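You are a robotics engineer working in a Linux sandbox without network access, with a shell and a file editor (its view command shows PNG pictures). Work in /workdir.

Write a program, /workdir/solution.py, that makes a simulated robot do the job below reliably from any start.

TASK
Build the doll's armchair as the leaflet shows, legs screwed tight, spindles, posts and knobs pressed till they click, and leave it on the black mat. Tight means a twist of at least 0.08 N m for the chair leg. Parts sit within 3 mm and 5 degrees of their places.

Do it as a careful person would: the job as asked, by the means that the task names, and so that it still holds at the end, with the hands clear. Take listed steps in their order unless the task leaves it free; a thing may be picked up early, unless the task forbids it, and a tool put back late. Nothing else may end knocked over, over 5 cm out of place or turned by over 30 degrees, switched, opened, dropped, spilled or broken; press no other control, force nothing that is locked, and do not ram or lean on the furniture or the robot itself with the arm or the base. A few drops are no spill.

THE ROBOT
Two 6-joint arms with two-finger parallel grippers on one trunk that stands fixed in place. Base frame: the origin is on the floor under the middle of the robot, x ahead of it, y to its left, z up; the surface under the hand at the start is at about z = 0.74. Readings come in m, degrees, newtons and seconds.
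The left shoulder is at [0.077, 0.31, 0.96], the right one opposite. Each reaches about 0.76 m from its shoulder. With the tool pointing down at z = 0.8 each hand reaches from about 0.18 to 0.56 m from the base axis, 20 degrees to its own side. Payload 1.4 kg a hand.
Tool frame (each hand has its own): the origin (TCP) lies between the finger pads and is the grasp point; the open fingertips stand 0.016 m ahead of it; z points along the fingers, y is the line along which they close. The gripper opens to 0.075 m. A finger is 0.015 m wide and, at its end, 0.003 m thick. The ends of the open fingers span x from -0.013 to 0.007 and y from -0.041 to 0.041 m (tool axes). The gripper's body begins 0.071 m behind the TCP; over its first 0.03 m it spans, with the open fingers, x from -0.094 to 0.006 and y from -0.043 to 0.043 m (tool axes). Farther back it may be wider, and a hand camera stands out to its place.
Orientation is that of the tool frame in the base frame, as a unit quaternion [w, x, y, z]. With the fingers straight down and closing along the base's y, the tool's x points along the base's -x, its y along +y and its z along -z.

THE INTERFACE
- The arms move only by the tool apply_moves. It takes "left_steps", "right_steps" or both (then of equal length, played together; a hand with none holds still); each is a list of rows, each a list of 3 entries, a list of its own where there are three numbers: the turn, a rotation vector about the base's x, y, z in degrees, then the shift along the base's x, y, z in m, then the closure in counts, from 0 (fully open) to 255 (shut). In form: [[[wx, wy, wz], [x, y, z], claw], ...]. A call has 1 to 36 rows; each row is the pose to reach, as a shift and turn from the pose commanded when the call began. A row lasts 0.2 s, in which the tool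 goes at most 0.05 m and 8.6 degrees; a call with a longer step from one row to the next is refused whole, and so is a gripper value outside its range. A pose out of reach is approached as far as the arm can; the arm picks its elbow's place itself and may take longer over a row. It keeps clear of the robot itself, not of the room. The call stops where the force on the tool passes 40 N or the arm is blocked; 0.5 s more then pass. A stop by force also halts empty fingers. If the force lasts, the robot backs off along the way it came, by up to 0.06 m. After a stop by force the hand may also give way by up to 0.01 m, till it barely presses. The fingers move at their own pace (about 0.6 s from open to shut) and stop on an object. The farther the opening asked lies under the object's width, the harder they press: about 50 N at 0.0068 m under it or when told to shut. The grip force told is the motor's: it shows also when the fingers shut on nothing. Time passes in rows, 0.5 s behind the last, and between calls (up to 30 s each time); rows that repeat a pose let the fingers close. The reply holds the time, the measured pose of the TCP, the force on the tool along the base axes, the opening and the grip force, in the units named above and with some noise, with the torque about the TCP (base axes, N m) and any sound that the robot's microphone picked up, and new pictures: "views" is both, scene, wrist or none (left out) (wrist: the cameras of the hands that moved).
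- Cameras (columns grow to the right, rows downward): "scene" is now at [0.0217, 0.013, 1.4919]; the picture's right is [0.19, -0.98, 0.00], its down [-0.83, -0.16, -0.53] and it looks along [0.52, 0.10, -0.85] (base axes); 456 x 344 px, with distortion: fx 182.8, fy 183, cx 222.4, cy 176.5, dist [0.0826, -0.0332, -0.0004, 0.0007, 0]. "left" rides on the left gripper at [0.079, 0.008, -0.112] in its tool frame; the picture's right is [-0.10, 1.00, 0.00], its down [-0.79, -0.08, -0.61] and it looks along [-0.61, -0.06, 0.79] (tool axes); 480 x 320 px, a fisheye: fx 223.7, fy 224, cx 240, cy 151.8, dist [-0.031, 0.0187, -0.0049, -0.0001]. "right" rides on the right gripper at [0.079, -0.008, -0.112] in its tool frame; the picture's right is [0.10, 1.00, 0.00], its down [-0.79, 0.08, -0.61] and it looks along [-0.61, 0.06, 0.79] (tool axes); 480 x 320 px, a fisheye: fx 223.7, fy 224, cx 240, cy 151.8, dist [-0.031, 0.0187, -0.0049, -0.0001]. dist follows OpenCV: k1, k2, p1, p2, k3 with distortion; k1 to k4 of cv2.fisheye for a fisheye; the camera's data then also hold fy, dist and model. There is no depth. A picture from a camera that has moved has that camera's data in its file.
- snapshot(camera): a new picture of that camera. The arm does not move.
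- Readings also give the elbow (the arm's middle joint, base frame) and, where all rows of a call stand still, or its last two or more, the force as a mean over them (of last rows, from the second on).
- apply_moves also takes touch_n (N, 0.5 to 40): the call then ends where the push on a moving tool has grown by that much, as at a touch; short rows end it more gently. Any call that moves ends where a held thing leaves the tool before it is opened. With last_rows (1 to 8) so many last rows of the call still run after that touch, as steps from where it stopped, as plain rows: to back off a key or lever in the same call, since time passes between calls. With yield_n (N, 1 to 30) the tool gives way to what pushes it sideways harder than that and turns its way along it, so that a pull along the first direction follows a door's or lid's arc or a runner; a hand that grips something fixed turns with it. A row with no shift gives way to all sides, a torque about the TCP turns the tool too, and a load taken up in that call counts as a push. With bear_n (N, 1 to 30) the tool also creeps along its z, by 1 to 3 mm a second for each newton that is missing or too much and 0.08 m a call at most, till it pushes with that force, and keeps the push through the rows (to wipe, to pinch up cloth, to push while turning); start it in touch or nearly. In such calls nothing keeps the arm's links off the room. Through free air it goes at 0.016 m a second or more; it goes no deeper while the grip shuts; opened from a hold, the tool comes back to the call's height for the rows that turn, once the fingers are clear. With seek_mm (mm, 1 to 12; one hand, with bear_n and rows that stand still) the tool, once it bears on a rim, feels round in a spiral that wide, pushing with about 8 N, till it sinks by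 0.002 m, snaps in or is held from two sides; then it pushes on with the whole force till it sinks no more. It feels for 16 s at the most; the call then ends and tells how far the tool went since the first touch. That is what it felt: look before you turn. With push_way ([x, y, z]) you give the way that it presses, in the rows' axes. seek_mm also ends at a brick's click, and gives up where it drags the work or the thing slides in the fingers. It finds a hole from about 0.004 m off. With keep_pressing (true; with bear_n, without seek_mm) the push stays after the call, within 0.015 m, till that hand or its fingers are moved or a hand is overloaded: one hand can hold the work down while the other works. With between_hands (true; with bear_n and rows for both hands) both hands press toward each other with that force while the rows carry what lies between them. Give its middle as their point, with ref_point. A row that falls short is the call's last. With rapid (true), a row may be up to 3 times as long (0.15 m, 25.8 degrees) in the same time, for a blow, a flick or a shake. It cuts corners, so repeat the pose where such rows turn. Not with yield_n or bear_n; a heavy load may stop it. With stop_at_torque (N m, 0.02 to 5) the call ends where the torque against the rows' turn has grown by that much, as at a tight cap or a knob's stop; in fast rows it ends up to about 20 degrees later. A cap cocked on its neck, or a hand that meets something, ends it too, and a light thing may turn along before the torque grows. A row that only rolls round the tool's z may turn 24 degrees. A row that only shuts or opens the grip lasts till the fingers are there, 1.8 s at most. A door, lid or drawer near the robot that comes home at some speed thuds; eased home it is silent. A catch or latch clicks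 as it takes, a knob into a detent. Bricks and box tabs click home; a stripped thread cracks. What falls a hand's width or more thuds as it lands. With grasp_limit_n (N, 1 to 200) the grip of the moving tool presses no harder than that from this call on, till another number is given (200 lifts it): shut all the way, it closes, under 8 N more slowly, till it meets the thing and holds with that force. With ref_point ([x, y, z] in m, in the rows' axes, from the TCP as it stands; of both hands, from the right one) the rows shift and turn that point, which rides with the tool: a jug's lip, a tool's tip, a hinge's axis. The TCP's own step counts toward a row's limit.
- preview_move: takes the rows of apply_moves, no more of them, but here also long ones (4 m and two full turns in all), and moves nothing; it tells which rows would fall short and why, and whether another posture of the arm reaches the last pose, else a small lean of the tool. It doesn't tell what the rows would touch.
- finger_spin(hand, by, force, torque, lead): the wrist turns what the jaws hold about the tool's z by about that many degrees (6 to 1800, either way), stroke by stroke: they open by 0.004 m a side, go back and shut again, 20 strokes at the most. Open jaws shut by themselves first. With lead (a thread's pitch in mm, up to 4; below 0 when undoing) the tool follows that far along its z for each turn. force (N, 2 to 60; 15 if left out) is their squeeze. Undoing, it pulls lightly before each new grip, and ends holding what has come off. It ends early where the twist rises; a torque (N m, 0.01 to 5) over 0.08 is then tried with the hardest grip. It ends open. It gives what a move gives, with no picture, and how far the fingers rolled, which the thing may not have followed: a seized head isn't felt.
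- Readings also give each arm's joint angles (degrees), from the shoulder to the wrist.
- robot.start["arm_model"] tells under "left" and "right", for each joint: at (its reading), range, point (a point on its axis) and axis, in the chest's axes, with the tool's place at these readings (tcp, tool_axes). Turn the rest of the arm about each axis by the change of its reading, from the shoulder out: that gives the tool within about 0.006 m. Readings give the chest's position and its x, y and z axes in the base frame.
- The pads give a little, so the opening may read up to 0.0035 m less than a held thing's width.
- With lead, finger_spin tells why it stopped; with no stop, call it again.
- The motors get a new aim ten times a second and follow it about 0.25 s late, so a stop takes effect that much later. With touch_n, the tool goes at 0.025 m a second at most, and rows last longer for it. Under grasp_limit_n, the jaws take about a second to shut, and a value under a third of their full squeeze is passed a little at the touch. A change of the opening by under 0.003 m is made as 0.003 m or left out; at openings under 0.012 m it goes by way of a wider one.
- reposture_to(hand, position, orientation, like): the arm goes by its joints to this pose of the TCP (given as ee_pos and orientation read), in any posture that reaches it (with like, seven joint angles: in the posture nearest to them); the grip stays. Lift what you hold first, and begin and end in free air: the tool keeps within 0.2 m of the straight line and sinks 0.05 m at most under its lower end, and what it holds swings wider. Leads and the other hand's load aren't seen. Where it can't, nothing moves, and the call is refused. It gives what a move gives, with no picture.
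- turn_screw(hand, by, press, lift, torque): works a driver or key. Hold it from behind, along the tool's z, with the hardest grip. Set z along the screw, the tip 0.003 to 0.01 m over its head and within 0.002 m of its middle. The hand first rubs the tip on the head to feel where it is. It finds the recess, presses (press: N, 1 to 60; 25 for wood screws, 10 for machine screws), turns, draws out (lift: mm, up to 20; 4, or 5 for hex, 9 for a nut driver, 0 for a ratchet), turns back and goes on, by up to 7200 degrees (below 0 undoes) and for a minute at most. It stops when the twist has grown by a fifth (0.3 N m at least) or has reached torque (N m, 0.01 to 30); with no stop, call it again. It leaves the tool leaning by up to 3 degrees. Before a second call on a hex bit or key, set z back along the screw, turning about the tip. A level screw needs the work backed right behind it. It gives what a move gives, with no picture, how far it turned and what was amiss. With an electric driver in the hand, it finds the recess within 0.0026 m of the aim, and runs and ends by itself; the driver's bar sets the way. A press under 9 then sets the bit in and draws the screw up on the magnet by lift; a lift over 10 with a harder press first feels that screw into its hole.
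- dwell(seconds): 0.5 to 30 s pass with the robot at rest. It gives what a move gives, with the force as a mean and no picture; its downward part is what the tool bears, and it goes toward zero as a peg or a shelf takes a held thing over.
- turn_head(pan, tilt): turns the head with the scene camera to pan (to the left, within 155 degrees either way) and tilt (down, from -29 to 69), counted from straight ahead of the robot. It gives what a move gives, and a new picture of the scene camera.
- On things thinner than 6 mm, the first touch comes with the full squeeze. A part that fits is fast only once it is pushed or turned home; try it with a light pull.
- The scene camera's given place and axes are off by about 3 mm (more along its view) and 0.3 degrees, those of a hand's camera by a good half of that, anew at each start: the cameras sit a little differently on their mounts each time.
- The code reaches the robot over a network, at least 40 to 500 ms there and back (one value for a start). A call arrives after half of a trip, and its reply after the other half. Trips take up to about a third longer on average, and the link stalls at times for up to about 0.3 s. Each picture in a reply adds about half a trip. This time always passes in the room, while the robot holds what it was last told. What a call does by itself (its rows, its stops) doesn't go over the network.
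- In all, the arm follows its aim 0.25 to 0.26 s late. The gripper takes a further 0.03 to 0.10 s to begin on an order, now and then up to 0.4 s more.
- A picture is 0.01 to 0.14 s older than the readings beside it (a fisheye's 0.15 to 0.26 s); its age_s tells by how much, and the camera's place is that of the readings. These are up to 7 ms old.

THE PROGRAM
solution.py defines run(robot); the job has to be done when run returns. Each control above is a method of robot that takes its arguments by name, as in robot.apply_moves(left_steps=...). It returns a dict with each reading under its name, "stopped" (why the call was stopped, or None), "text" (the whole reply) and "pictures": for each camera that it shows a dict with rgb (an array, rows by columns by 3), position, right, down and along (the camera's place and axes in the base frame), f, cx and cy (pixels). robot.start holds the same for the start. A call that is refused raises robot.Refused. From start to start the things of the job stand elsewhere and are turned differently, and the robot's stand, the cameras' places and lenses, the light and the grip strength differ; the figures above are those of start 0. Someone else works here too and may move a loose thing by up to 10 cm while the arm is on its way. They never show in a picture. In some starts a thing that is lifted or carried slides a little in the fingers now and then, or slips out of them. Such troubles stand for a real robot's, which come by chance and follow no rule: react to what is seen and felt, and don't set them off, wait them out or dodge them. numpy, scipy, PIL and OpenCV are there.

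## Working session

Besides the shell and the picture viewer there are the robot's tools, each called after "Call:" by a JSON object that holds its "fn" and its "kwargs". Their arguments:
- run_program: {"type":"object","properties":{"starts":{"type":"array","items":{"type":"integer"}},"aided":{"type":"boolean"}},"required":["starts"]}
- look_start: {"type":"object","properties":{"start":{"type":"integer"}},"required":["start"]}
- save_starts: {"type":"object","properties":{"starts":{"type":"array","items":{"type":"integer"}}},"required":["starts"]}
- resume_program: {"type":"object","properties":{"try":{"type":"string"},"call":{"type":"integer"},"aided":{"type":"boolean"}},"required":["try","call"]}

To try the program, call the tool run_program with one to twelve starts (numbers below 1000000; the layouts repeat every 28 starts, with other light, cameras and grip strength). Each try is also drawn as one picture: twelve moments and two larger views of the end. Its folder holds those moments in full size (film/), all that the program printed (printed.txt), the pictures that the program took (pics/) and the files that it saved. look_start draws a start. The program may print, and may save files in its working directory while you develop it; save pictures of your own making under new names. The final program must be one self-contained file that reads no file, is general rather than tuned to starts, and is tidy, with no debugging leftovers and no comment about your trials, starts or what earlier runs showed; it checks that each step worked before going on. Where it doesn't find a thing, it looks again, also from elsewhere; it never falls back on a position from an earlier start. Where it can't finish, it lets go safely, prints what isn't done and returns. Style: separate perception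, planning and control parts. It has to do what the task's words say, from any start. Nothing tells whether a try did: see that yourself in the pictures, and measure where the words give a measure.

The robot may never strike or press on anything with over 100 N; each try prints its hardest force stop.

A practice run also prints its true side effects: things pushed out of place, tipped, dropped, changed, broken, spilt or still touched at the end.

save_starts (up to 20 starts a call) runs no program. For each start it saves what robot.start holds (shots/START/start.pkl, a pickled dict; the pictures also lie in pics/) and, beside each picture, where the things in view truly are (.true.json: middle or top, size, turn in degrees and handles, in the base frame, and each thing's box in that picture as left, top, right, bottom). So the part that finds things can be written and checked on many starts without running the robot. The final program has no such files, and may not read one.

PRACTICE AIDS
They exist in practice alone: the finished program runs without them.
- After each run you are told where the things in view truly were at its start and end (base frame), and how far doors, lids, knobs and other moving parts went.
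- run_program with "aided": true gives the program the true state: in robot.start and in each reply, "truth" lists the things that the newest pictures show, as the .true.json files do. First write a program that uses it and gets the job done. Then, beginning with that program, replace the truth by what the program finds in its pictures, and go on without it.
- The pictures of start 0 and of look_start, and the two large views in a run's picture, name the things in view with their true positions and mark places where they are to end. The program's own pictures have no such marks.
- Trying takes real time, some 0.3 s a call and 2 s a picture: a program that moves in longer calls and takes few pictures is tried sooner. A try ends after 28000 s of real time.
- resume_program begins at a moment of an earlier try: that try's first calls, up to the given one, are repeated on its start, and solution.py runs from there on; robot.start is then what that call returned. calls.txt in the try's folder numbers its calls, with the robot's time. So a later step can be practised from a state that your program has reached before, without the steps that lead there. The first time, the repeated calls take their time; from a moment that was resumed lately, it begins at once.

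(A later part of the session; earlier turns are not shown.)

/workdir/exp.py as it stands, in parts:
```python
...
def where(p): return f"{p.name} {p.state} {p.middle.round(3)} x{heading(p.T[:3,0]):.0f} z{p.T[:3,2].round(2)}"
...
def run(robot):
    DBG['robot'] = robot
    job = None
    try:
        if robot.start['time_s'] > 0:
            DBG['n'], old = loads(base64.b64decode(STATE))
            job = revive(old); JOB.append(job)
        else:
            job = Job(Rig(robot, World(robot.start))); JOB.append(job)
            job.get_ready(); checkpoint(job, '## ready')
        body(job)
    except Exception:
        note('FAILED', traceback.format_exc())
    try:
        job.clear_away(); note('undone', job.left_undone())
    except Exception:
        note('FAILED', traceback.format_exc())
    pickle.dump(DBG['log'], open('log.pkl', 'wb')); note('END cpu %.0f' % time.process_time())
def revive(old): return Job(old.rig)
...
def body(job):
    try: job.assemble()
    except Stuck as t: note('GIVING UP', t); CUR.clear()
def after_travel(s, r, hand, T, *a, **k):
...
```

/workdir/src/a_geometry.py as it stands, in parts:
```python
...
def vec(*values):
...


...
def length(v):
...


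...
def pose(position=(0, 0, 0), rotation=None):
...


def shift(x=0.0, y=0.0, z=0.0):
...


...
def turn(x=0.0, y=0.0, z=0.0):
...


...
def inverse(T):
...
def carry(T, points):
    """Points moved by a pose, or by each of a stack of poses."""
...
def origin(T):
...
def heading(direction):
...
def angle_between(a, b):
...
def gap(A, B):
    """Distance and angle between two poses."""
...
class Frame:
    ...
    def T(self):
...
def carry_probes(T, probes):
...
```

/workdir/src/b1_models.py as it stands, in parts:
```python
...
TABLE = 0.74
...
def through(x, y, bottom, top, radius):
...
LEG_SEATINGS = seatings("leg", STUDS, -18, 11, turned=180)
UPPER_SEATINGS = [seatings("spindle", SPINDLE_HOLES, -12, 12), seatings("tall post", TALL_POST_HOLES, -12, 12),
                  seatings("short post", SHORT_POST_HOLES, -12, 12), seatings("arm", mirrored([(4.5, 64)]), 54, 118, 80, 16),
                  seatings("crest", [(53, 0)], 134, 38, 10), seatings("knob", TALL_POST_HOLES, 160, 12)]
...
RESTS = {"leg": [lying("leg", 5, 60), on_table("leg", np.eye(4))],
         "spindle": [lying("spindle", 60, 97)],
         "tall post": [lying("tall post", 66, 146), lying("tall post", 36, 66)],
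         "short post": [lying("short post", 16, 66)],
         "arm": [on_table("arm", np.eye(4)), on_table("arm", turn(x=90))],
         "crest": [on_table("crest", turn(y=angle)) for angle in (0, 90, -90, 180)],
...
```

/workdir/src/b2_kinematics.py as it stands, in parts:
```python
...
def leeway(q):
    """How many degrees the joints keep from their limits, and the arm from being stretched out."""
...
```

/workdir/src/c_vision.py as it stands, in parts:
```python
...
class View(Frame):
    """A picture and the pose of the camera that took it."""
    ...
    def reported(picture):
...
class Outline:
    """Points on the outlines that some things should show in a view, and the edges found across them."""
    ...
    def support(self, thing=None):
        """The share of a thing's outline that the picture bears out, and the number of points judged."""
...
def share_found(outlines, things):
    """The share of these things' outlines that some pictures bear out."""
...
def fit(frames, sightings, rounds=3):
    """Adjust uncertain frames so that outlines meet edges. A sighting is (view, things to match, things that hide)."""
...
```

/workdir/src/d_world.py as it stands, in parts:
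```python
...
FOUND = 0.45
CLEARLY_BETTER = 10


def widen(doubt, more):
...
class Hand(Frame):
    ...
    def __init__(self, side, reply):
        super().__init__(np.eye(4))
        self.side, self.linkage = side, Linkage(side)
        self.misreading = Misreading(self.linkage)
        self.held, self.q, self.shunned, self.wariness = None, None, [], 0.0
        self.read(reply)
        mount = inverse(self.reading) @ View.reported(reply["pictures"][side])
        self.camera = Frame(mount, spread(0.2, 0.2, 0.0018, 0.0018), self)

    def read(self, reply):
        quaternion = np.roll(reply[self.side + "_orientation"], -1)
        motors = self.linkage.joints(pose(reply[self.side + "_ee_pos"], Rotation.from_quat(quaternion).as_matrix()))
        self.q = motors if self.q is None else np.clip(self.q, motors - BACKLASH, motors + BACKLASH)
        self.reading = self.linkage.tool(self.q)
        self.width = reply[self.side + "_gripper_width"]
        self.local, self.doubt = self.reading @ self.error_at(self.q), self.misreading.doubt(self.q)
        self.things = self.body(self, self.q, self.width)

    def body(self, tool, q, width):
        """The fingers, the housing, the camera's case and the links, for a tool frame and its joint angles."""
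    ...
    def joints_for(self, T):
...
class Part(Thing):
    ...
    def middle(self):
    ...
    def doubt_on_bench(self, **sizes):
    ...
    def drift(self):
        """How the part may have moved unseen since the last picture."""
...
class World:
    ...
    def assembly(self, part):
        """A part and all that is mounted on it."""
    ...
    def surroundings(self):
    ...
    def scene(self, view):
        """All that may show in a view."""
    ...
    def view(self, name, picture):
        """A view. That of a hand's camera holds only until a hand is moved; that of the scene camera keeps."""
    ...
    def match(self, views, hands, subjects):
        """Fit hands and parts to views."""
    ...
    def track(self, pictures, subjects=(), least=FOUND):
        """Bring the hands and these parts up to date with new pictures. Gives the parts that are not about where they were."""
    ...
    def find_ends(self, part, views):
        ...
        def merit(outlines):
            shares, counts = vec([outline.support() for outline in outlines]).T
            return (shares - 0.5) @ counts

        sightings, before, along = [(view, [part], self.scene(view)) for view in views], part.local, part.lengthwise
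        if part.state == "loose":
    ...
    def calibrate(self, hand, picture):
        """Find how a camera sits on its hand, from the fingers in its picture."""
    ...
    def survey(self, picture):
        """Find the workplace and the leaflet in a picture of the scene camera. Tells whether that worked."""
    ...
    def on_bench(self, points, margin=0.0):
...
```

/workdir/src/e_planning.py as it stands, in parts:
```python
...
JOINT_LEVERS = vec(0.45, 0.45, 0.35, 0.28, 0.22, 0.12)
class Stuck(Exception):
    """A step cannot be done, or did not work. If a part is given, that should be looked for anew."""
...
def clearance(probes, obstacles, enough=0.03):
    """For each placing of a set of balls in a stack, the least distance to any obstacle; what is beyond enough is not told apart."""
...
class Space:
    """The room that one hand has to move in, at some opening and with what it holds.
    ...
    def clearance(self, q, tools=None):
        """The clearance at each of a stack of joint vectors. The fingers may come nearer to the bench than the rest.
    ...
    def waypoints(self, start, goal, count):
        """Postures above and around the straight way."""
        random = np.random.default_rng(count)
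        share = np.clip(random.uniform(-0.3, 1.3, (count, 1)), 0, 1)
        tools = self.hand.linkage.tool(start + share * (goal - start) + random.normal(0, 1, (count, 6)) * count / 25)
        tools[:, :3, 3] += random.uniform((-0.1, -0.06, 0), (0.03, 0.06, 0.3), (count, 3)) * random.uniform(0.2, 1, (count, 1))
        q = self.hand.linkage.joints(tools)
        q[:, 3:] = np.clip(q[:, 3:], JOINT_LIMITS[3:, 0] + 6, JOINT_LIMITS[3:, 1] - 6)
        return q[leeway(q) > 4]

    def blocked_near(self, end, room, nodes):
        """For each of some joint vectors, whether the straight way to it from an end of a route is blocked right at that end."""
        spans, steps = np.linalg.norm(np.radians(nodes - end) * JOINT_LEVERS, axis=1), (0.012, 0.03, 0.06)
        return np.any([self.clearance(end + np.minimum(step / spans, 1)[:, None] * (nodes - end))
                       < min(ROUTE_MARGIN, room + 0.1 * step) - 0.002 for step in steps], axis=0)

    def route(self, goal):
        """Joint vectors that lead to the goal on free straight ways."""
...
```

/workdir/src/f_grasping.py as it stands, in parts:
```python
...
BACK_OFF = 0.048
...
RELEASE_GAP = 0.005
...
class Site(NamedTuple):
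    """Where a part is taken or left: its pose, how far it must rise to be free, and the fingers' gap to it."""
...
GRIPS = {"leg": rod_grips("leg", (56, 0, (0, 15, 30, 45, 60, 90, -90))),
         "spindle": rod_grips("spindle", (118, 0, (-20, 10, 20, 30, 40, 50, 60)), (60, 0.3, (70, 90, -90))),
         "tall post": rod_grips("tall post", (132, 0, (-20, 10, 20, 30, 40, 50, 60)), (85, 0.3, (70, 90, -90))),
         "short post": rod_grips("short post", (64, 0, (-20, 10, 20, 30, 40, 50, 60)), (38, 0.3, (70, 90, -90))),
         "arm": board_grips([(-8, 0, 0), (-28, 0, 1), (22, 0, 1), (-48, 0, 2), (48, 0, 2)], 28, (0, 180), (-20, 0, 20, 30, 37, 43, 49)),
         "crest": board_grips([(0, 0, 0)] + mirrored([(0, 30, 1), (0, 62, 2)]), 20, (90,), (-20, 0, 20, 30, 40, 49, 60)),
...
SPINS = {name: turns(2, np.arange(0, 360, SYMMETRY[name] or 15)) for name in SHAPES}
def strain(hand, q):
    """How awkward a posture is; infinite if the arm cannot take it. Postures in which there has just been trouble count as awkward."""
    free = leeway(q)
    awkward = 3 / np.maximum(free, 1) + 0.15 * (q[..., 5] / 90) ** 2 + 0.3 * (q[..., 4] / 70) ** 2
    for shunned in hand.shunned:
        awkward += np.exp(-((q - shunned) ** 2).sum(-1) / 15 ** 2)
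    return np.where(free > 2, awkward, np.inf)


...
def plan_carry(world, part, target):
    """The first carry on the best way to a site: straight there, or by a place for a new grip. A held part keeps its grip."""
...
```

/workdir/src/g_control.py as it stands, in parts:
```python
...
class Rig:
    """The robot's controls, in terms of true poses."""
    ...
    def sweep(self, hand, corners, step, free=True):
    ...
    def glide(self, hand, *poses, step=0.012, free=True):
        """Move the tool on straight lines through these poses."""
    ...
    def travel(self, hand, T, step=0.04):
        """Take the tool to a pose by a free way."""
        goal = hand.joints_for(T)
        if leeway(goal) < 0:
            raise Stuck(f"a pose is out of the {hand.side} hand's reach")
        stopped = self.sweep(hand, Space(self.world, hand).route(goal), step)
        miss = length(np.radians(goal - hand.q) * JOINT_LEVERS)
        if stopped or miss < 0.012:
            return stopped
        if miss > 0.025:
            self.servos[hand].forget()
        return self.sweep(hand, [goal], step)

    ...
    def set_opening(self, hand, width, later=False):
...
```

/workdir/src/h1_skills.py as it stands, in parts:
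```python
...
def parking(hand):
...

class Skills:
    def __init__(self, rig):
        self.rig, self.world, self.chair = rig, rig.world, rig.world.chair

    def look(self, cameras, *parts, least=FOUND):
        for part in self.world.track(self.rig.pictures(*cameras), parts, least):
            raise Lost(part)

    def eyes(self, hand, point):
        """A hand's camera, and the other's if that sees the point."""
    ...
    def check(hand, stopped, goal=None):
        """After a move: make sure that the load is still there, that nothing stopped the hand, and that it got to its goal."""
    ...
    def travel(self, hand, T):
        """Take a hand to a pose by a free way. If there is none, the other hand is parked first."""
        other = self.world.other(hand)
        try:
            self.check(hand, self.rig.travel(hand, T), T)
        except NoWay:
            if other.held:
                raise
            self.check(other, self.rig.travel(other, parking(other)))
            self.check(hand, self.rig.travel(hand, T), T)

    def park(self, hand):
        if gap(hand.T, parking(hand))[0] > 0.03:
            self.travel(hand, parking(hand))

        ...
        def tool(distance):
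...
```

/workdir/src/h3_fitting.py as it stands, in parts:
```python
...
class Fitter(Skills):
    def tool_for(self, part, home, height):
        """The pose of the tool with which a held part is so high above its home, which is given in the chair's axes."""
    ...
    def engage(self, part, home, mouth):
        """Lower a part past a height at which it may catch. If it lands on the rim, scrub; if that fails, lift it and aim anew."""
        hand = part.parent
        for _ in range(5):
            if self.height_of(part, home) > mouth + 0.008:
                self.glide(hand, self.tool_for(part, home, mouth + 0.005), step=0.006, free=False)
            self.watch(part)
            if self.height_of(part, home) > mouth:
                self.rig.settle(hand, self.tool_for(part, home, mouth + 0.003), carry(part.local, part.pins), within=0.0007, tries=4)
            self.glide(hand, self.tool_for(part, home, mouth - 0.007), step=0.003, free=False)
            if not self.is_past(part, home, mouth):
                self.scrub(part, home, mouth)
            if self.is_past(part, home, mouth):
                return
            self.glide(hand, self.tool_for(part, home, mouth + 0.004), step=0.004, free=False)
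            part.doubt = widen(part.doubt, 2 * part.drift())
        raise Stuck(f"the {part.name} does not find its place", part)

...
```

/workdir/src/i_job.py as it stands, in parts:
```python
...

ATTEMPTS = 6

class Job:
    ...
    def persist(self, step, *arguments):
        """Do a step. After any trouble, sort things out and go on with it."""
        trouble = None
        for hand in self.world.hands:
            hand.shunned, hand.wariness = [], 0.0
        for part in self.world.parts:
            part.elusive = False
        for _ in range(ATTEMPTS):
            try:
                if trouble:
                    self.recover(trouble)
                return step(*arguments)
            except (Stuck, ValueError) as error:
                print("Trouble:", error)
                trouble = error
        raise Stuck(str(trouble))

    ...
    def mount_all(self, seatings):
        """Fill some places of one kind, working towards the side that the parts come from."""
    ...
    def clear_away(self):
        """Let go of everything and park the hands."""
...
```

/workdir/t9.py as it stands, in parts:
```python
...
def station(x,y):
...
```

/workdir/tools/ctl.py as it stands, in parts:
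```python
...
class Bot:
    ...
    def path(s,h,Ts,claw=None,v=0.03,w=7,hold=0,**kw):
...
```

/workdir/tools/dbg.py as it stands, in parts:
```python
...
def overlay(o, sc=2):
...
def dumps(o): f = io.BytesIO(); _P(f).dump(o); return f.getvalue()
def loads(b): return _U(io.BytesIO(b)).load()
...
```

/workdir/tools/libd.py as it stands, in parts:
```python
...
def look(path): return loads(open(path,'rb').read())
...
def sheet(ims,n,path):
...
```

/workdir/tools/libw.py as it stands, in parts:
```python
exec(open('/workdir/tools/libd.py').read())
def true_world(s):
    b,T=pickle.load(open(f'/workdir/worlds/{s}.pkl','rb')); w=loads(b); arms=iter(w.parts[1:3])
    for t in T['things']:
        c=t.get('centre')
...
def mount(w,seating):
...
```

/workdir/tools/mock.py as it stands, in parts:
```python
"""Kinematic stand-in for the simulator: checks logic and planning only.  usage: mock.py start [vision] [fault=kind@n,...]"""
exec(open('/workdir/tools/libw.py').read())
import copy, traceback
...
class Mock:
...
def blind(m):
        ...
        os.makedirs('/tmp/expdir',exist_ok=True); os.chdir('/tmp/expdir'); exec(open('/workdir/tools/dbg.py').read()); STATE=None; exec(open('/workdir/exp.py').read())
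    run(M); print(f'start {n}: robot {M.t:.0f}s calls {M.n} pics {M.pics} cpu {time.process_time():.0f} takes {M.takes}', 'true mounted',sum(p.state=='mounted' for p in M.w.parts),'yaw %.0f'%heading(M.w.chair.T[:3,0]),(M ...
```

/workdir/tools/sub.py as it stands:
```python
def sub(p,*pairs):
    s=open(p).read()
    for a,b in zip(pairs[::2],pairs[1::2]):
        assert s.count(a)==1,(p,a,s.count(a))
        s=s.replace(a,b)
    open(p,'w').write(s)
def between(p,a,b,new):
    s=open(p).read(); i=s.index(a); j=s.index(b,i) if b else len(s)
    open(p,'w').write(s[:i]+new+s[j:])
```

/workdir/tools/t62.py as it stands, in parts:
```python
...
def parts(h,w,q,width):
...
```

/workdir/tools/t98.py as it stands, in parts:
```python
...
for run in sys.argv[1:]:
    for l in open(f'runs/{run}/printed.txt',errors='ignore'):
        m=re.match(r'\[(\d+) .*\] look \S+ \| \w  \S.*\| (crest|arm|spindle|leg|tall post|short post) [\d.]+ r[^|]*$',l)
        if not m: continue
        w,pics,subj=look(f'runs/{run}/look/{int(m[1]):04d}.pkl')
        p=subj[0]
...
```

View /workdir/view/a.png

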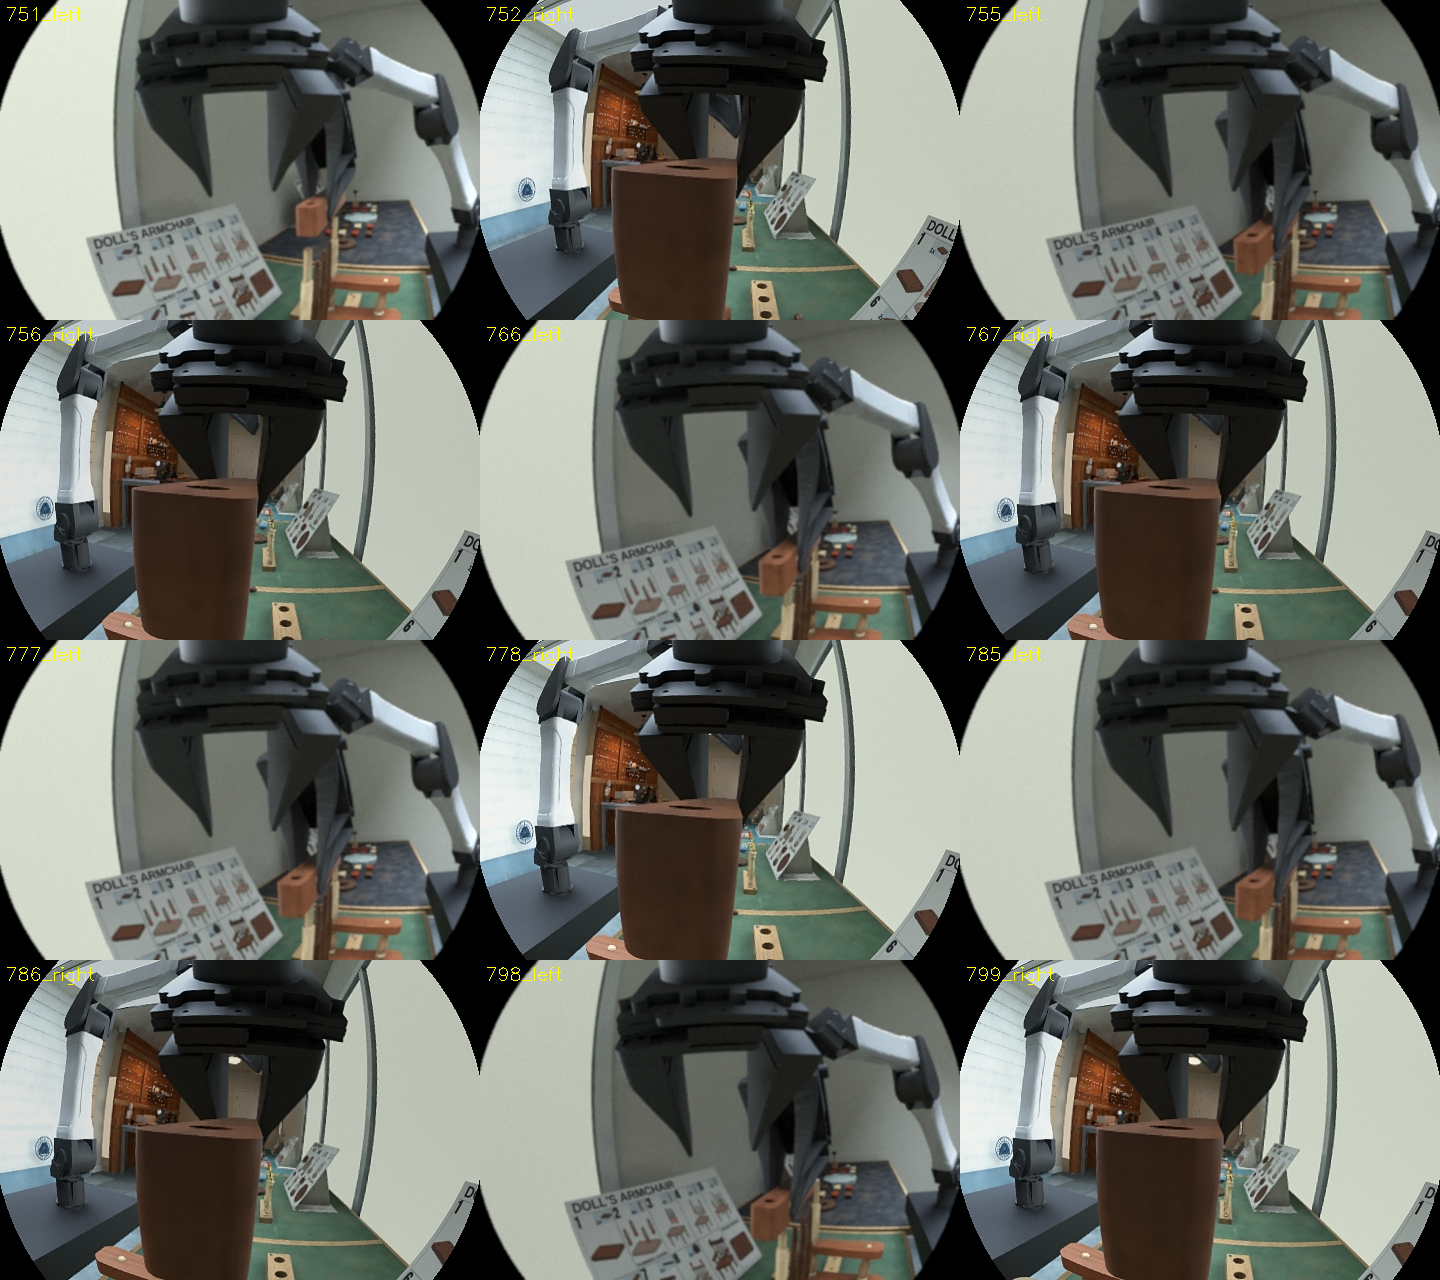

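```bash
cd /workdir; export OMP_NUM_THREADS=1; cat > tools/replay.py <<'E'
exec(open('/workdir/tools/libw.py').read())
import glob,json,os
def picture(f):
    p=json.load(open(f[:-4]+'.json')); p['rgb']=cv2.imread(f)[...,::-1]; return p
def pics_of(run): return {int(os.path.basename(f).split('_')[0]):f for f in glob.glob(f'/workdir/runs/{run}/pics/*.png')}
class Replay:
    def __init__(s,run,layout):
        s.files=pics_of(run); start=pickle.load(open(f'/workdir/shots/{layout}/start.pkl','rb')); s.w=World(start); s.mount={h.side:h.camera.local for h in s.w.hands}
    def load(s,n,width=None):
        f=s.files[n]; name=f.split('_')[-1][:-4]; p=picture(f)
        if name!='scene':
            h=s.w.hands[name=='right']; T=View.reported(p)@inverse(s.mount[name])
            h.read({name+'_ee_pos':origin(T),name+'_orientation':np.roll(Rotation.from_matrix(T[:3,:3]).as_quat(),1),name+'_gripper_width':h.width if width is None else width})
        return {name:p}
E
cat > tools/t100.py <<'E'
exec(open('/workdir/tools/replay.py').read())
R=Replay('023_start176',8); w=R.w
ns=sorted(R.files); print([(n,R.files[n].split('_')[-1][0]) for n in ns[:16]],[(n,R.files[n].split('_')[-1][0]) for n in ns if 690<n<760])
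E
python3 tools/t100.py
```

```text
[(0, 'r'), (4, 's'), (5, 's'), (7, 'l'), (9, 'l'), (12, 'l'), (14, 'l'), (18, 'r'), (20, 'r'), (23, 'r'), (25, 'r'), (28, 's'), (31, 's'), (32, 'l'), (35, 's'), (38, 'r')] [(698, 'l'), (699, 'r'), (702, 'l'), (704, 'l'), (711, 'l'), (712, 'r'), (714, 'l'), (715, 'r'), (721, 'l'), (722, 'r'), (729, 'l'), (730, 'r'), (736, 'l'), (737, 'r'), (740, 'r'), (742, 'r'), (751, 'l'), (752, 'r'), (755, 'l'), (756, 'r')]
```

```bash
cd /workdir; export OMP_NUM_THREADS=1; cat > tools/t100.py <<'E'
exec(open('/workdir/tools/replay.py').read())
R=Replay('023_start176',8); w=R.w; L,Rt=w.hands
print(w.survey(R.load(4)['scene']))
for h,(a,b,c,d) in ((L,(7,9,12,14)),(Rt,(18,20,23,25))):
    w.calibrate(h,R.load(a,0.075)[h.side]); w.calibrate(h,R.load(b,0.025)[h.side])
    for n in (c,d): w.track(R.load(n))
ns=sorted(R.files)
for n in ns:
    if 30<n<120 and 'scene' not in R.files[n]: w.track(R.load(n))
for x in LEG_SEATINGS+sum(UPPER_SEATINGS[:4],[]): mount(w,x)
w.chair.state='loose'
def show(label,subj=()):
    print(label,*['%.2f/%d'%o.support() for o in OUT[0]],[ (p.name,p.middle.round(3)) for p in subj])
OUT=[None]; _m=World.match
def m(self,*a): OUT[0]=_m(self,*a); return OUT[0]
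World.match=m
best=[]
pics={**R.load(736,0.04),**R.load(737,0.04)}; views=[w.view(n,p) for n,p in pics.items()]
sc=[n for n in ns if 'scene' in R.files[n]]; print(sc)
for x in np.arange(.36,.43,.015):
  for y in np.arange(.05,.13,.015):
    for yaw in (-25,-15,-5,5,15):
        w.chair.local=shift(x,y,0.855)@turn(z=yaw); w.chair.doubt=w.chair.doubt_on_bench(tilt=.3,yaw=4,xy=.007,z=.001)
        o=fit([w.chair],[(v,w.assembly(w.chair),w.scene(v)) for v in views[1:]],3); best.append((share_found(o,w.assembly(w.chair)),w.chair.local))
s,w.chair.local=max(best,key=lambda b:b[0]); print(s,w.chair.position,heading(w.chair.T[:3,0])); w.chair.doubt=3*w.chair.drift()
w.track(pics,[w.chair]); show(736,[w.chair])
c=w.parts[3]; c.state='loose'; c.local=shift(.365,-.293,TABLE)@turn(z=-12-90); c.doubt=4*c.drift()
for n in (740,742): print(w.track(R.load(n,0.038),[c])); show(n,[c])
open('/tmp/w176.pkl','wb').write(dumps((w,R.mount)))
E
python3 tools/t100.py
```

```text
TrueTraceback (most recent call last):
  File "/workdir/tools/t100.py", line 5, in <module>
    w.calibrate(h,R.load(a,0.075)[h.side]); w.calibrate(h,R.load(b,0.025)[h.side])
                  ~~~~~~^^^^^^^^^
  File "<string>", line 13, in load
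  File "<string>", line 11, in read_forces
KeyError: 'left_wrist_force'
```

```bash
cd /workdir; export OMP_NUM_THREADS=1; sed -i "s/h.read({name+'_ee_pos'/h.read({name+'_wrist_force':[0,0,0],name+'_ft_torque':[0,0,0],name+'_ee_pos'/" tools/replay.py; time python3 tools/t100.py
```

```text
True
[4, 5, 28, 31, 35, 402, 414, 417, 420, 423, 429, 440, 443, 446, 449, 456, 944, 945, 947]
0.836268966665129 [0.3471 0.0681 0.8556] 0.7143227901773728
736 0.84/1158 0.86/352 [('seat', array([0.344, 0.062, 0.851]))]
[]
740 0.95/844 [('crest', array([ 0.361, -0.296,  0.754]))]
[]
742 0.95/883 [('crest', array([ 0.361, -0.296,  0.754]))]
real	0m14.134s
user	0m14.028s
sys	0m0.088s
```

```bash
cd /workdir; export OMP_NUM_THREADS=1; cat > tools/t101.py <<'E'
exec(open('/workdir/tools/replay.py').read())
R=Replay('023_start176',8); R.w,R.mount=loads(open('/tmp/w176.pkl','rb').read()); w=R.w; L,Rt=w.hands; c=w.parts[3]
g=min(GRIPS['crest'],key=lambda g:min(gap(Rt.T,c.T@S@g.pose@shift(z=-0.6*BACK_OFF))[0]*1000+gap(Rt.T,c.T@S@g.pose)[1] for S in SPINS['crest']))
print('grip',origin(g.pose),angle_between(g.pose[:3,2],vec(0,0,-1)))
c.parent,c.local,c.state,Rt.held,c.grip=Rt,inverse(g.pose),'held',c,g
pics={**R.load(751,0.04),**R.load(752,0.0195)}
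print('crest in chair',(carry(inverse(w.chair.T),c.position)*1000).round(1))
c.doubt=widen(2*c.drift(),3*c.drift()); before=c.local
def fe(self,part,views):
    print('tracked',tw(inverse(before)@part.local)); b=part.local; ims=[]
    for s in (None,0,-0.018,0.018,-0.036,0.036):
        sight=[(v,[part],self.scene(v)) for v in views]
        if s is None: o=[Outline(*x) for x in sight]
        else:
            part.local,part.doubt=b@shift(*s*part.lengthwise),widen(part.drift(),np.r_[0,0,0,0.006*part.lengthwise][:,None]); o=fit([part],sight)
        sc=vec([x.support() for x in o]); print(s,sc.round(2).tolist(),round((sc[:,0]-.5)@sc[:,1]),tw(inverse(b)@part.local)); ims.append(np.hstack([overlay(x,1) for x in o]))
    sheet(ims,2,'view/a.png'); part.local=b
World.find_ends=fe
print(w.track(pics,[c,w.chair]))
E
python3 tools/t101.py
```

```text
grip [0.     0.03   0.0168] 49.00000000009963
crest in chair [ 50.4  -4.  189.3]
tracked r[-1.65  0.04 -0.8 ] t[-0.1  1.5 -1.5]
None [[0.81, 110.0], [0.75, 395.0]] 132 r[ 0.  0. -0.] t[0. 0. 0.]
0 [[0.81, 110.0], [0.76, 395.0]] 135 r[-0.01  0.   -0.02] t[ 0.  0. -0.]
-0.018 [[0.58, 93.0], [0.67, 564.0]] 102 r[-0.52  0.36 -0.  ] t[ -0.2 -14.    0.4]
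0.018 [[0.8, 111.0], [0.75, 395.0]] 130 r[ 0.01  0.04 -0.02] t[ 0.   0.2 -0. ]
-0.036 [[0.53, 63.0], [0.4, 142.0]] -12 r[-1.71  0.04  0.04] t[ -0.1 -50.2   0.4]
0.036 [[0.37, 227.0], [0.52, 121.0]] -26 r[ 0.48 -0.08  0.03] t[ 0.1 50.7  0.1]
[]
```

View /workdir/view/a.png

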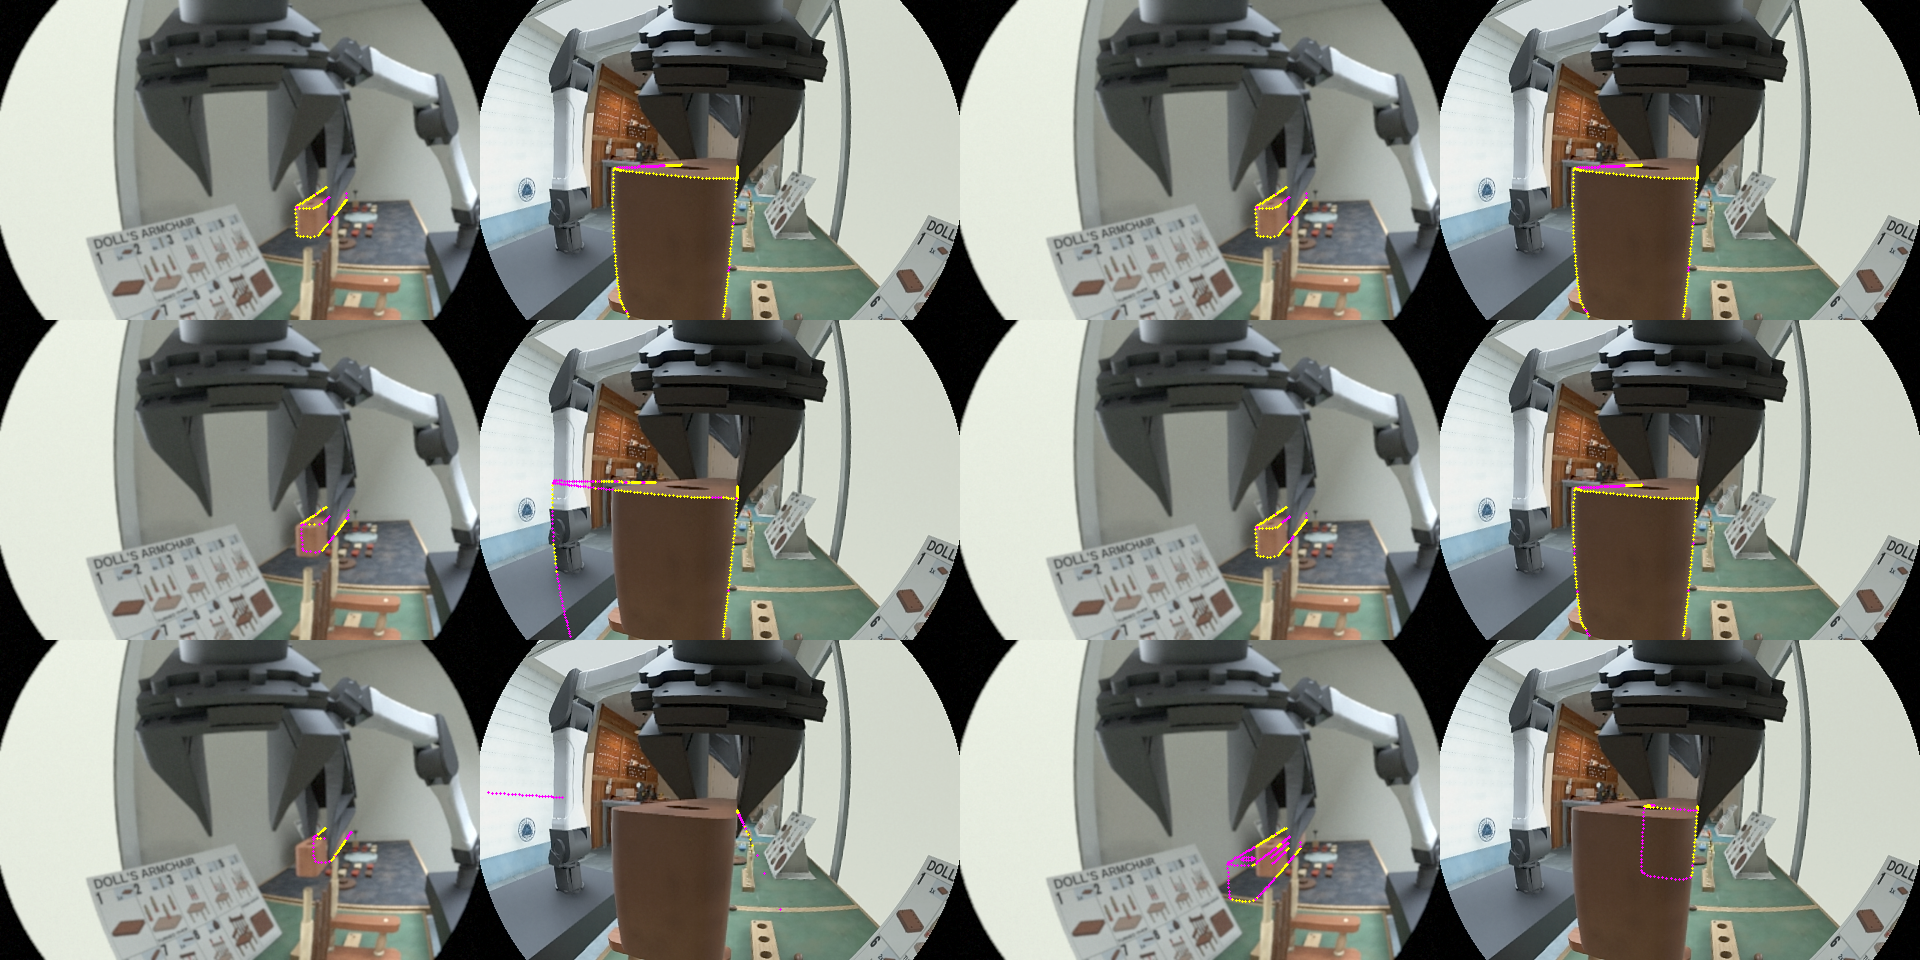

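```bash
cd /workdir; export OMP_NUM_THREADS=1; cat > /tmp/e.py <<'E'
exec(open('/workdir/tools/sub.py').read())
p='/workdir/src/d_world.py'
sub(p,'''            return (shares - 0.5) @ counts

''','''            return shares @ counts.clip(max=100) / (counts.clip(max=100).sum() + 10)

''','CLEARLY_BETTER = 10\n','CLEARLY_BETTER = 0.07\n')
sub('/workdir/src/h3_fitting.py','''        raise Stuck(f"the {part.name} does not find its place", part)''','''        self.glide(hand, self.tool_for(part, home, mouth + 0.02), step=0.006, free=False)
        raise Stuck(f"the {part.name} does not find its place", part)''')
E
python3 /tmp/e.py; cat > tools/t99.py <<'E'
exec(open('/workdir/tools/libd.py').read())
import glob,re
FE=World.find_ends; World.find_ends=lambda *a:None
def merit(w,part,views):
    sh,c=vec([Outline(v,[part],w.scene(v)).support() for v in views]).T; c=c.clip(max=100); return sh@c/(c.sum()+10)
def slides(w,part,views):
    before,res=part.local,[]
    for s in (0,-0.036,-0.018,0.018,0.036):
        part.local=before@shift(*s*part.lengthwise); part.doubt=widen(part.drift(),np.r_[0,0,0,0.006*part.lengthwise][:,None])
        fit([part],[(v,[part],w.scene(v)) for v in views]); res.append((round(100*merit(w,part,views)),round(1000*gap(part.local,before)[0])))
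    part.local=before; return res
for run in sys.argv[1:]:
    for l in open(f'runs/{run}/printed.txt',errors='ignore'):
        m=re.match(r'\[(\d+) .*\] look .*\| (crest|arm|spindle|leg|tall post|short post) [\d.]+ r',l)
        if not m: continue
        w,pics,subj=look(f'runs/{run}/look/{int(m[1]):04d}.pkl')
        p=subj[0]
        if p.state not in('held','loose'): continue
        w.track(pics,subj); views=[w.view(n,x) for n,x in pics.items()]
        m0=round(100*merit(w,p,views)); r=slides(w,p,views); far=max([x for x in r if x[1]>2] or [(-99,0)])
        true,out=p.local,[]
        for off in (0.012,-0.025):
            p.local=true@shift(*off*p.lengthwise); p.doubt=p.drift(); fit([p],[(v,[p],w.scene(v)) for v in views]); FE(w,p,views); out.append(round(1000*gap(p.local,true)[0]))
        print(run[4:],m[1],p.name.replace(' ','_'),p.state,m0,far[0]-m0,far[1],*out,flush=True)
E
(timeout 1500 python3 tools/t99.py $(ls runs | grep ^022_) > /tmp/a.txt 2>&1 &) 
cat > tools/t102.py <<'E'
exec(open('/workdir/tools/libw.py').read())
CASES={165:((.336,.126,-30),[(.253,.352,0),(.57,.482,-21)],(.291,-.262,-22)),173:((.385,-.01,-133),[(.295,.216,-33),(.259,-.205,180)],(.281,-.407,59))}
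def case(n):
    w=true_world(n%28); (x,y,a),arms,cr=CASES[n]
    w.chair.local=shift(x,y,0.855)@turn(z=a+90)
    for s in LEG_SEATINGS+sum(UPPER_SEATINGS[:3],[]): mount(w,s)
    for p,(x,y,a) in zip(w.parts[1:3],arms): p.local=shift(x,y,TABLE)@turn(z=a+90)
    w.parts[3].local=shift(cr[0],cr[1],TABLE)@turn(z=cr[2]-90)
    for h in w.hands: h.q=h.joints_for(parking(h)); h.reading=h.linkage.tool(h.q); h.local=parking(h); h.width=0.04; h.things=h.body(h,h.q,h.width)
    return w
if __name__=='__main__':
  for n in CASES:
    w=case(n)
    for part in w.parts[1:3]:
      for seating in UPPER_SEATINGS[3]:
        t=time.process_time(); mv=plan_carry(w,part,Site(w.chair.T@seating.pose,seating.mouths[0]+.02,RELEASE_GAP)); h=mv.hand
        T=mv.source.pose@mv.grip.pose@shift(z=-BACK_OFF); goal=h.joints_for(T); sp=Space(w,h)
        print(n,part.middle.round(3),origin(w.chair.T@seating.pose).round(3),h.side,mv.last,'goal',origin(T).round(3),goal.round(0),'room',sp.clearance(goal[None]).round(4),'%.0fs'%(time.process_time()-t),end=' ')
        t=time.process_time()
        try: print(len(sp.route(goal)),end=' ')
        except NoWay as e: print(e,end=' ')
        print('%.0fs'%(time.process_time()-t),flush=True)
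E
python3 tools/t102.py
```

```text
Traceback (most recent call last):
  File "/workdir/tools/t102.py", line 16, in <module>
    t=time.process_time(); mv=plan_carry(w,part,Site(w.chair.T@seating.pose,seating.mouths[0]+.02,RELEASE_GAP)); h=mv.hand
                              ~~~~~~~~~~^^^^^^^^^^^^^^^^^^^^^^^^^^^^^^^^^^^^^^^^^^^^^^^^^^^^^^^^^^^^^^^^^^^^^^^
  File "/workdir/src/f_grasping.py", line 232, in plan_carry
    holds = Holds(world, part)
  File "/workdir/src/f_grasping.py", line 180, in __init__
    self.options += [(hand, grip) for hand in world.hands for grip in askew_grips(world, hand, part)]
                                                                      ~~~~~~~~~~~^^^^^^^^^^^^^^^^^^^
  File "/workdir/src/f_grasping.py", line 160, in askew_grips
    cost = np.where(widths < 0.048, rough_cost(hand, tools, LIFT) + risks, np.inf)
                                    ~~~~~~~~~~^^^^^^^^^^^^^^^^^^^
  File "/workdir/src/f_grasping.py", line 104, in rough_cost
    cost[on] = posture_cost(hand, hand.rough_joints(stations(tools[on], lift)[::2])) + tightness(0.03)
               ~~~~~~~~~~~~^^^^^^^^^^^^^^^^^^^^^^^^^^^^^^^^^^^^^^^^^^^^^^^^^^^^^^^^^
  File "/workdir/src/f_grasping.py", line 96, in posture_cost
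    return strain(hand, q).max(0) + (5 / leeway(q[0]).clip(1)) ** 2
           ~~~~~~^^^^^^^^^
  File "/workdir/src/f_grasping.py", line 80, in strain
    for shunned in hand.shunned:
                   ^^^^^^^^^^^^
AttributeError: 'Hand' object has no attribute 'shunned'
```

```bash
cd /workdir; export OMP_NUM_THREADS=1; sed -i "s/for h in w.hands: h.q=h.joints_for/for p in w.parts: p.elusive=False\n    for h in w.hands: h.shunned,h.wariness=[],0.; h.q=h.joints_for/" tools/t102.py; python3 tools/t102.py
```

```text
165 [0.253 0.352 0.747] [0.283 0.162 0.909] left False goal [0.253 0.344 0.806] [  0.  -1. 150.  32.  -0.  90.] room [0.0248] 2s 1 0s
165 [0.253 0.352 0.747] [0.394 0.098 0.909] left False goal [0.253 0.344 0.806] [  0.  -1. 150.  32.  -0.  90.] room [0.0248] 2s 1 0s
165 [0.57  0.482 0.747] [0.283 0.162 0.909] left False goal [0.555 0.444 0.793] [  8.  49.  83.  23.  36. -52.] room [0.0228] 2s 1 0s
165 [0.57  0.482 0.747] [0.394 0.098 0.909] left False goal [0.555 0.444 0.793] [  8.  49.  83.  23.  36. -52.] room [0.0228] 2s 1 0s
173 [0.295 0.216 0.747] [0.432 0.034 0.909] left True goal [0.278 0.189 0.8  ] [-38.  11. 138.  34.  30. -95.] room [0.0097] 1s 1 0s
173 [0.295 0.216 0.747] [ 0.345 -0.06   0.909] left True goal [0.278 0.189 0.8  ] [-38.  11. 138.  34.  30. -95.] room [0.0097] 1s 1 0s
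173 [ 0.259 -0.205  0.747] [0.432 0.034 0.909] left True goal [ 0.259 -0.161  0.788] [-61.  39. 110. -15. -21.  20.] room [0.0042] 1s 3 2s
173 [ 0.259 -0.205  0.747] [ 0.345 -0.06   0.909] left True goal [ 0.259 -0.161  0.788] [-61.  39. 110. -15. -21.  20.] room [0.0042] 1s 3 2s
```

```bash
cd /workdir; export OMP_NUM_THREADS=1; cat > /tmp/e.py <<'E'
exec(open('/workdir/tools/sub.py').read())
sub('/workdir/src/d_world.py','''        self.held, self.q, self.shunned, self.wariness = None, None, [], 0.0
''','''        self.held, self.q, self.visited = None, None, np.zeros((0, 6))
        self.forget_trouble()
''','''    def read(self, reply):
        quaternion''','''    def forget_trouble(self):
        """Shunned postures are those in which there was trouble; barred ones are those to which no way was found."""
        self.shunned, self.barred, self.wariness = [], [], 0.0

    def read(self, reply):
        quaternion''')
sub('/workdir/src/i_job.py','hand.shunned, hand.wariness = [], 0.0','hand.forget_trouble()','ATTEMPTS = 6','ATTEMPTS = 10')
sub('/workdir/src/f_grasping.py','''    return np.where(free > 2, awkward, np.inf)''','''    for barred in hand.barred:
        awkward += 4 * np.exp(-((np.radians(q - barred) * JOINT_LEVERS) ** 2).sum(-1) / 0.25 ** 2)
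    return np.where(free > 2, awkward, np.inf)''')
sub('/workdir/src/e_planning.py','''        """Postures above and around the straight way."""
        random = np.random.default_rng(count)''','''        """Postures above and around the straight way, and those that the arm has lately passed through."""
        random = np.random.default_rng(count + len(self.hand.barred))''','''        return q[leeway(q) > 4]
''','''        return np.vstack([q[leeway(q) > 4], self.hand.visited])
''','''        spans, steps = np.linalg.norm(np.radians(nodes - end) * JOINT_LEVERS, axis=1), (0.012, 0.03, 0.06)''',
'''        spans, steps = np.linalg.norm(np.radians(nodes - end) * JOINT_LEVERS, axis=1) + 1e-9, (0.012, 0.03, 0.06)''')
sub('/workdir/src/g_control.py','''        stopped = self.sweep(hand, Space(self.world, hand).route(goal), step)
''','''        route = Space(self.world, hand).route(goal)
        hand.visited = np.vstack([hand.visited, hand.q, *route[:-1]])[-12:]
        stopped = self.sweep(hand, route, step)
''')
sub('/workdir/src/h1_skills.py','''        """Take a hand to a pose by a free way. If there is none, the other hand is parked first."""
        other = self.world.other(hand)
        try:
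            self.check(hand, self.rig.travel(hand, T), T)
        except NoWay:
            if other.held:
                raise
            self.check(other, self.rig.travel(other, parking(other)))
            self.check(hand, self.rig.travel(hand, T), T)
''','''        """Take a hand to a pose by a free way. If there is none, even with the other hand parked, that posture is barred."""
        other = self.world.other(hand)
        if not other.held and not is_parked(other):
            with contextlib.suppress(NoWay):
                return self.check(hand, self.rig.travel(hand, T), T)
            self.check(other, self.rig.travel(other, parking(other)))
        try:
            return self.check(hand, self.rig.travel(hand, T), T)
        except NoWay:
            hand.barred.append(hand.joints_for(T))
            raise
''','''        if gap(hand.T, parking(hand))[0] > 0.03:
''','''        if not is_parked(hand):
''','''class Skills:
''','''def is_parked(hand):
    return gap(hand.T, parking(hand))[0] < 0.03


class Skills:
''')
E
python3 /tmp/e.py; sed -i 's/^def true_world(s):/def true_world(s):/; s/w=loads(b); arms=iter(w.parts\[1:3\])/w=loads(b); arms=iter(w.parts[1:3])\n    for h in w.hands: h.forget_trouble(); h.visited=np.zeros((0,6))/' tools/libw.py
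cat > tools/mc.py <<'E'
"""Random late states: usage mc.py first last [near]"""
import sys; ARGS=sys.argv[1:]; sys.argv=['x','0','fast']*1; __name__='mc'
exec(open('/workdir/tools/mock.py').read())
_init=Rig.__init__
def init(self,*a): _init(self,*a); M.rig=self
Rig.__init__=init
import io,contextlib as cl
if 'touch' in ARGS: sys.argv.remove('fast')
for seed in range(int(ARGS[0]),int(ARGS[1])):
    t0=time.process_time(); rng=np.random.default_rng(seed); lay=int(rng.choice([25,5,1,2,8]) if seed%2 else rng.integers(28)); M=Mock(lay,False); M.rng=rng; blind(M); w=M.w
    c=w.station.position+rng.uniform(-.025,.025,3); w.chair.local=shift(c[0],c[1],0.855)@turn(z=rng.uniform(-75,65))
    for s in LEG_SEATINGS+sum(UPPER_SEATINGS[:3],[]): mount(w,s)
    for p in w.parts[1:6]:
        if p.name=='knob' and 'near' not in ARGS: continue
        for _ in range(500):
            q=vec(rng.uniform(.25,.31),rng.uniform(-.42,.42),0); T=shift(q[0],q[1],TABLE)@turn(z=rng.choice([0,90,180,270])+rng.normal(0,20))@RESTS[p.name][0]
            if w.on_bench(q,0.04) and length((q-w.station.position)[:2])>0.22 and clearance(carry_probes(T[None],p.probes),[t for t in w.surroundings() if t not in (p,w.mat,w.bench,w.border)],0.05)[0]>0.02: p.parent,p.local,p.state=None,T,'loose'; break
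    b=loads(dumps(w))
    for p in b.parts: p.elusive,p.taken_from,p.grip,p.pressed,p.turned=False,None,None,0,0; p.done=p.state=='mounted'; p.doubt=p.drift()
    job=Job(Rig(M,b)); out=io.StringIO()
    with cl.redirect_stdout(out):
        try:
            for h in b.hands: job.rig.sweep(h,[h.joints_for(parking(h))],0.04); job.rig.set_opening(h,0.03)
            for seatings in UPPER_SEATINGS[3:]: job.mount_all(seatings)
        except Stuck as e: print('GIVING UP',e)
        job.clear_away()
    tr=[l.replace('Trouble: ','') for l in out.getvalue().splitlines()]
    print(seed,'lay',lay,'yaw %.0f'%heading(w.chair.T[:3,0]),'mounted',sum(p.state=='mounted' for p in w.parts),'takes',M.takes,'cpu %.0f'%(time.process_time()-t0),tr,flush=True)
E
timeout 400 python3 tools/mc.py 0 8 2>&1 | cut -c1-400; wc -l /tmp/a.txt
```

```text
0 lay 23 yaw 39 mounted 16 takes 9 cpu 53 []
1 lay 1 yaw -31 mounted 16 takes 10 cpu 74 []
2 lay 23 yaw 9 mounted 16 takes 10 cpu 75 []
3 lay 8 yaw -62 mounted 16 takes 7 cpu 56 []
4 lay 20 yaw 10 mounted 16 takes 8 cpu 30 []
5 lay 2 yaw -67 mounted 16 takes 7 cpu 25 []
6 lay 12 yaw 63 mounted 16 takes 8 cpu 32 []
7 lay 8 yaw -33 mounted 16 takes 8 cpu 24 []
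414 /tmp/a.txt
```

```bash
cd /workdir; export OMP_NUM_THREADS=1; pgrep -af t99; python3 - <<'E'
rows=[l.split() for l in open('/tmp/a.txt')]
bad=[r for r in rows if len(r)!=9]; print(bad[:3]); rows=[r for r in rows if len(r)==9]
for r in sorted(rows,key=lambda r:-int(r[5]))[:10]: print(*r)
for st in('held','loose'):
    R=[r for r in rows if r[3]==st]; print(st,len(R),'unrecovered',sum(int(r[7])>3 for r in R),sum(int(r[8])>3 for r in R))
import collections
print(collections.Counter(r[2] for r in rows if int(r[7])>3 or int(r[8])>3))
E
(timeout 420 python3 tools/mc.py 8 40 > /tmp/mc1.txt 2>&1 & timeout 420 python3 tools/mc.py 41 80 near > /tmp/mc2.txt 2>&1; wait); cat /tmp/mc1.txt /tmp/mc2.txt | cut -c1-300
```

```text
18352 timeout 1500 python3 tools/t99.py 022_start129 022_start130 022_start131 022_start132 022_start133 022_start134 022_start135 022_start136 022_start138 022_start139 022_start153 022_start155
[]
start133 624 arm held 67 21 3 4 3
start135 789 crest loose 62 14 6 6 6
start132 491 spindle held 72 -2 3 0 0
start133 705 crest loose 81 -2 30 0 25
start136 501 spindle held 75 -2 3 2 2
start139 510 spindle held 78 -2 3 2 2
start131 438 spindle held 84 -3 3 0 0
start136 481 spindle held 73 -4 5 3 3
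start136 551 spindle held 70 -4 5 0 0
start139 513 spindle held 74 -4 4 1 1
held 363 unrecovered 12 6
loose 96 unrecovered 1 3
Counter({'short_post': 5, 'crest': 5, 'tall_post': 3, 'leg': 2, 'arm': 1})
8 lay 20 yaw 47 mounted 16 takes 9 cpu 50 []
9 lay 1 yaw 25 mounted 16 takes 6 cpu 37 []
10 lay 21 yaw -3 mounted 16 takes 8 cpu 68 []
11 lay 25 yaw -54 mounted 16 takes 8 cpu 58 []
12 lay 17 yaw -26 mounted 16 takes 8 cpu 18 []
13 lay 8 yaw -64 mounted 16 takes 9 cpu 42 []
14 lay 4 yaw 15 mounted 16 takes 8 cpu 45 []
15 lay 8 yaw 5 mounted 16 takes 9 cpu 39 []
41 lay 2 yaw 44 mounted 16 takes 9 cpu 40 []
42 lay 2 yaw -62 mounted 16 takes 7 cpu 19 []
43 lay 1 yaw 7 mounted 16 takes 8 cpu 22 []
44 lay 18 yaw -52 mounted 16 takes 7 cpu 36 []
45 lay 8 yaw -4 mounted 16 takes 6 cpu 17 []
46 lay 14 yaw 56 mounted 16 takes 8 cpu 38 []
47 lay 25 yaw 60 mounted 16 takes 8 cpu 20 []
48 lay 3 yaw 16 mounted 16 takes 6 cpu 24 []
49 lay 25 yaw 17 mounted 16 takes 8 cpu 38 []
50 lay 21 yaw -42 mounted 16 takes 6 cpu 21 []
51 lay 5 yaw 35 mounted 16 takes 7 cpu 20 []
```

```bash
cd /workdir; for s in 165 173; do tail -24 runs/023_start$s/calls.txt | awk '{printf "%s:%s:%s ", $1,$2,substr($4,1,4)}'; echo; ls runs/023_start$s/pics | grep png | tail -5 | tr '\n' ' '; echo; done; python3 -c "
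import cv2,numpy as np,glob,os
a=[]
for s in (165,173):
  d=f'runs/023_start{s}/pics/'
  for f in sorted(glob.glob(d+'*.png'))[-3:]:
    i=cv2.resize(cv2.imread(f)[::-1,::-1].copy(),(480,320)); cv2.putText(i,f[-25:],(5,20),0,0.6,(0,255,255),1); a.append(i)
cv2.imwrite('view/a.png',np.vstack([np.hstack(a[i:i+3]) for i in range(0,6,3)]))"
```

```text
624:1411.2:appl 625:1415.7:appl 626:1419.5:appl 627:1419.6:snap 628:1425.1:appl 629:1427.0:appl 630:1428.9:appl 631:1429.9:appl 632:1433.1:appl 633:1434.8:appl 634:1435.8:appl 635:1438.8:appl 636:1440.5:appl 637:1441.5:appl 638:1444.5:appl 639:1446.2:appl 640:1447.2:appl 641:1450.2:appl 642:1451.9:appl 643:1452.9:appl 644:1456.0:appl 645:1457.7:appl 646:1458.7:appl 647:1465.2:appl 
655_right.png 667_left.png 669_left.png 674_left.png 682_left.png 
657:1678.2:appl 658:1680.3:appl 659:1681.9:appl 660:1685.8:appl 661:1693.0:appl 662:1695.8:appl 663:1698.5:appl 664:1699.9:appl 665:1704.2:appl 666:1706.9:appl 667:1708.2:appl 668:1712.6:appl 669:1715.2:appl 670:1716.7:appl 671:1721.0:appl 672:1723.8:appl 673:1725.2:appl 674:1729.7:appl 675:1732.3:appl 676:1733.8:appl 677:1738.1:appl 678:1740.8:appl 679:1747.0:appl 680:1748.3:appl 
697_right.png 703_left.png 704_right.png 706_left.png 707_right.png 
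```

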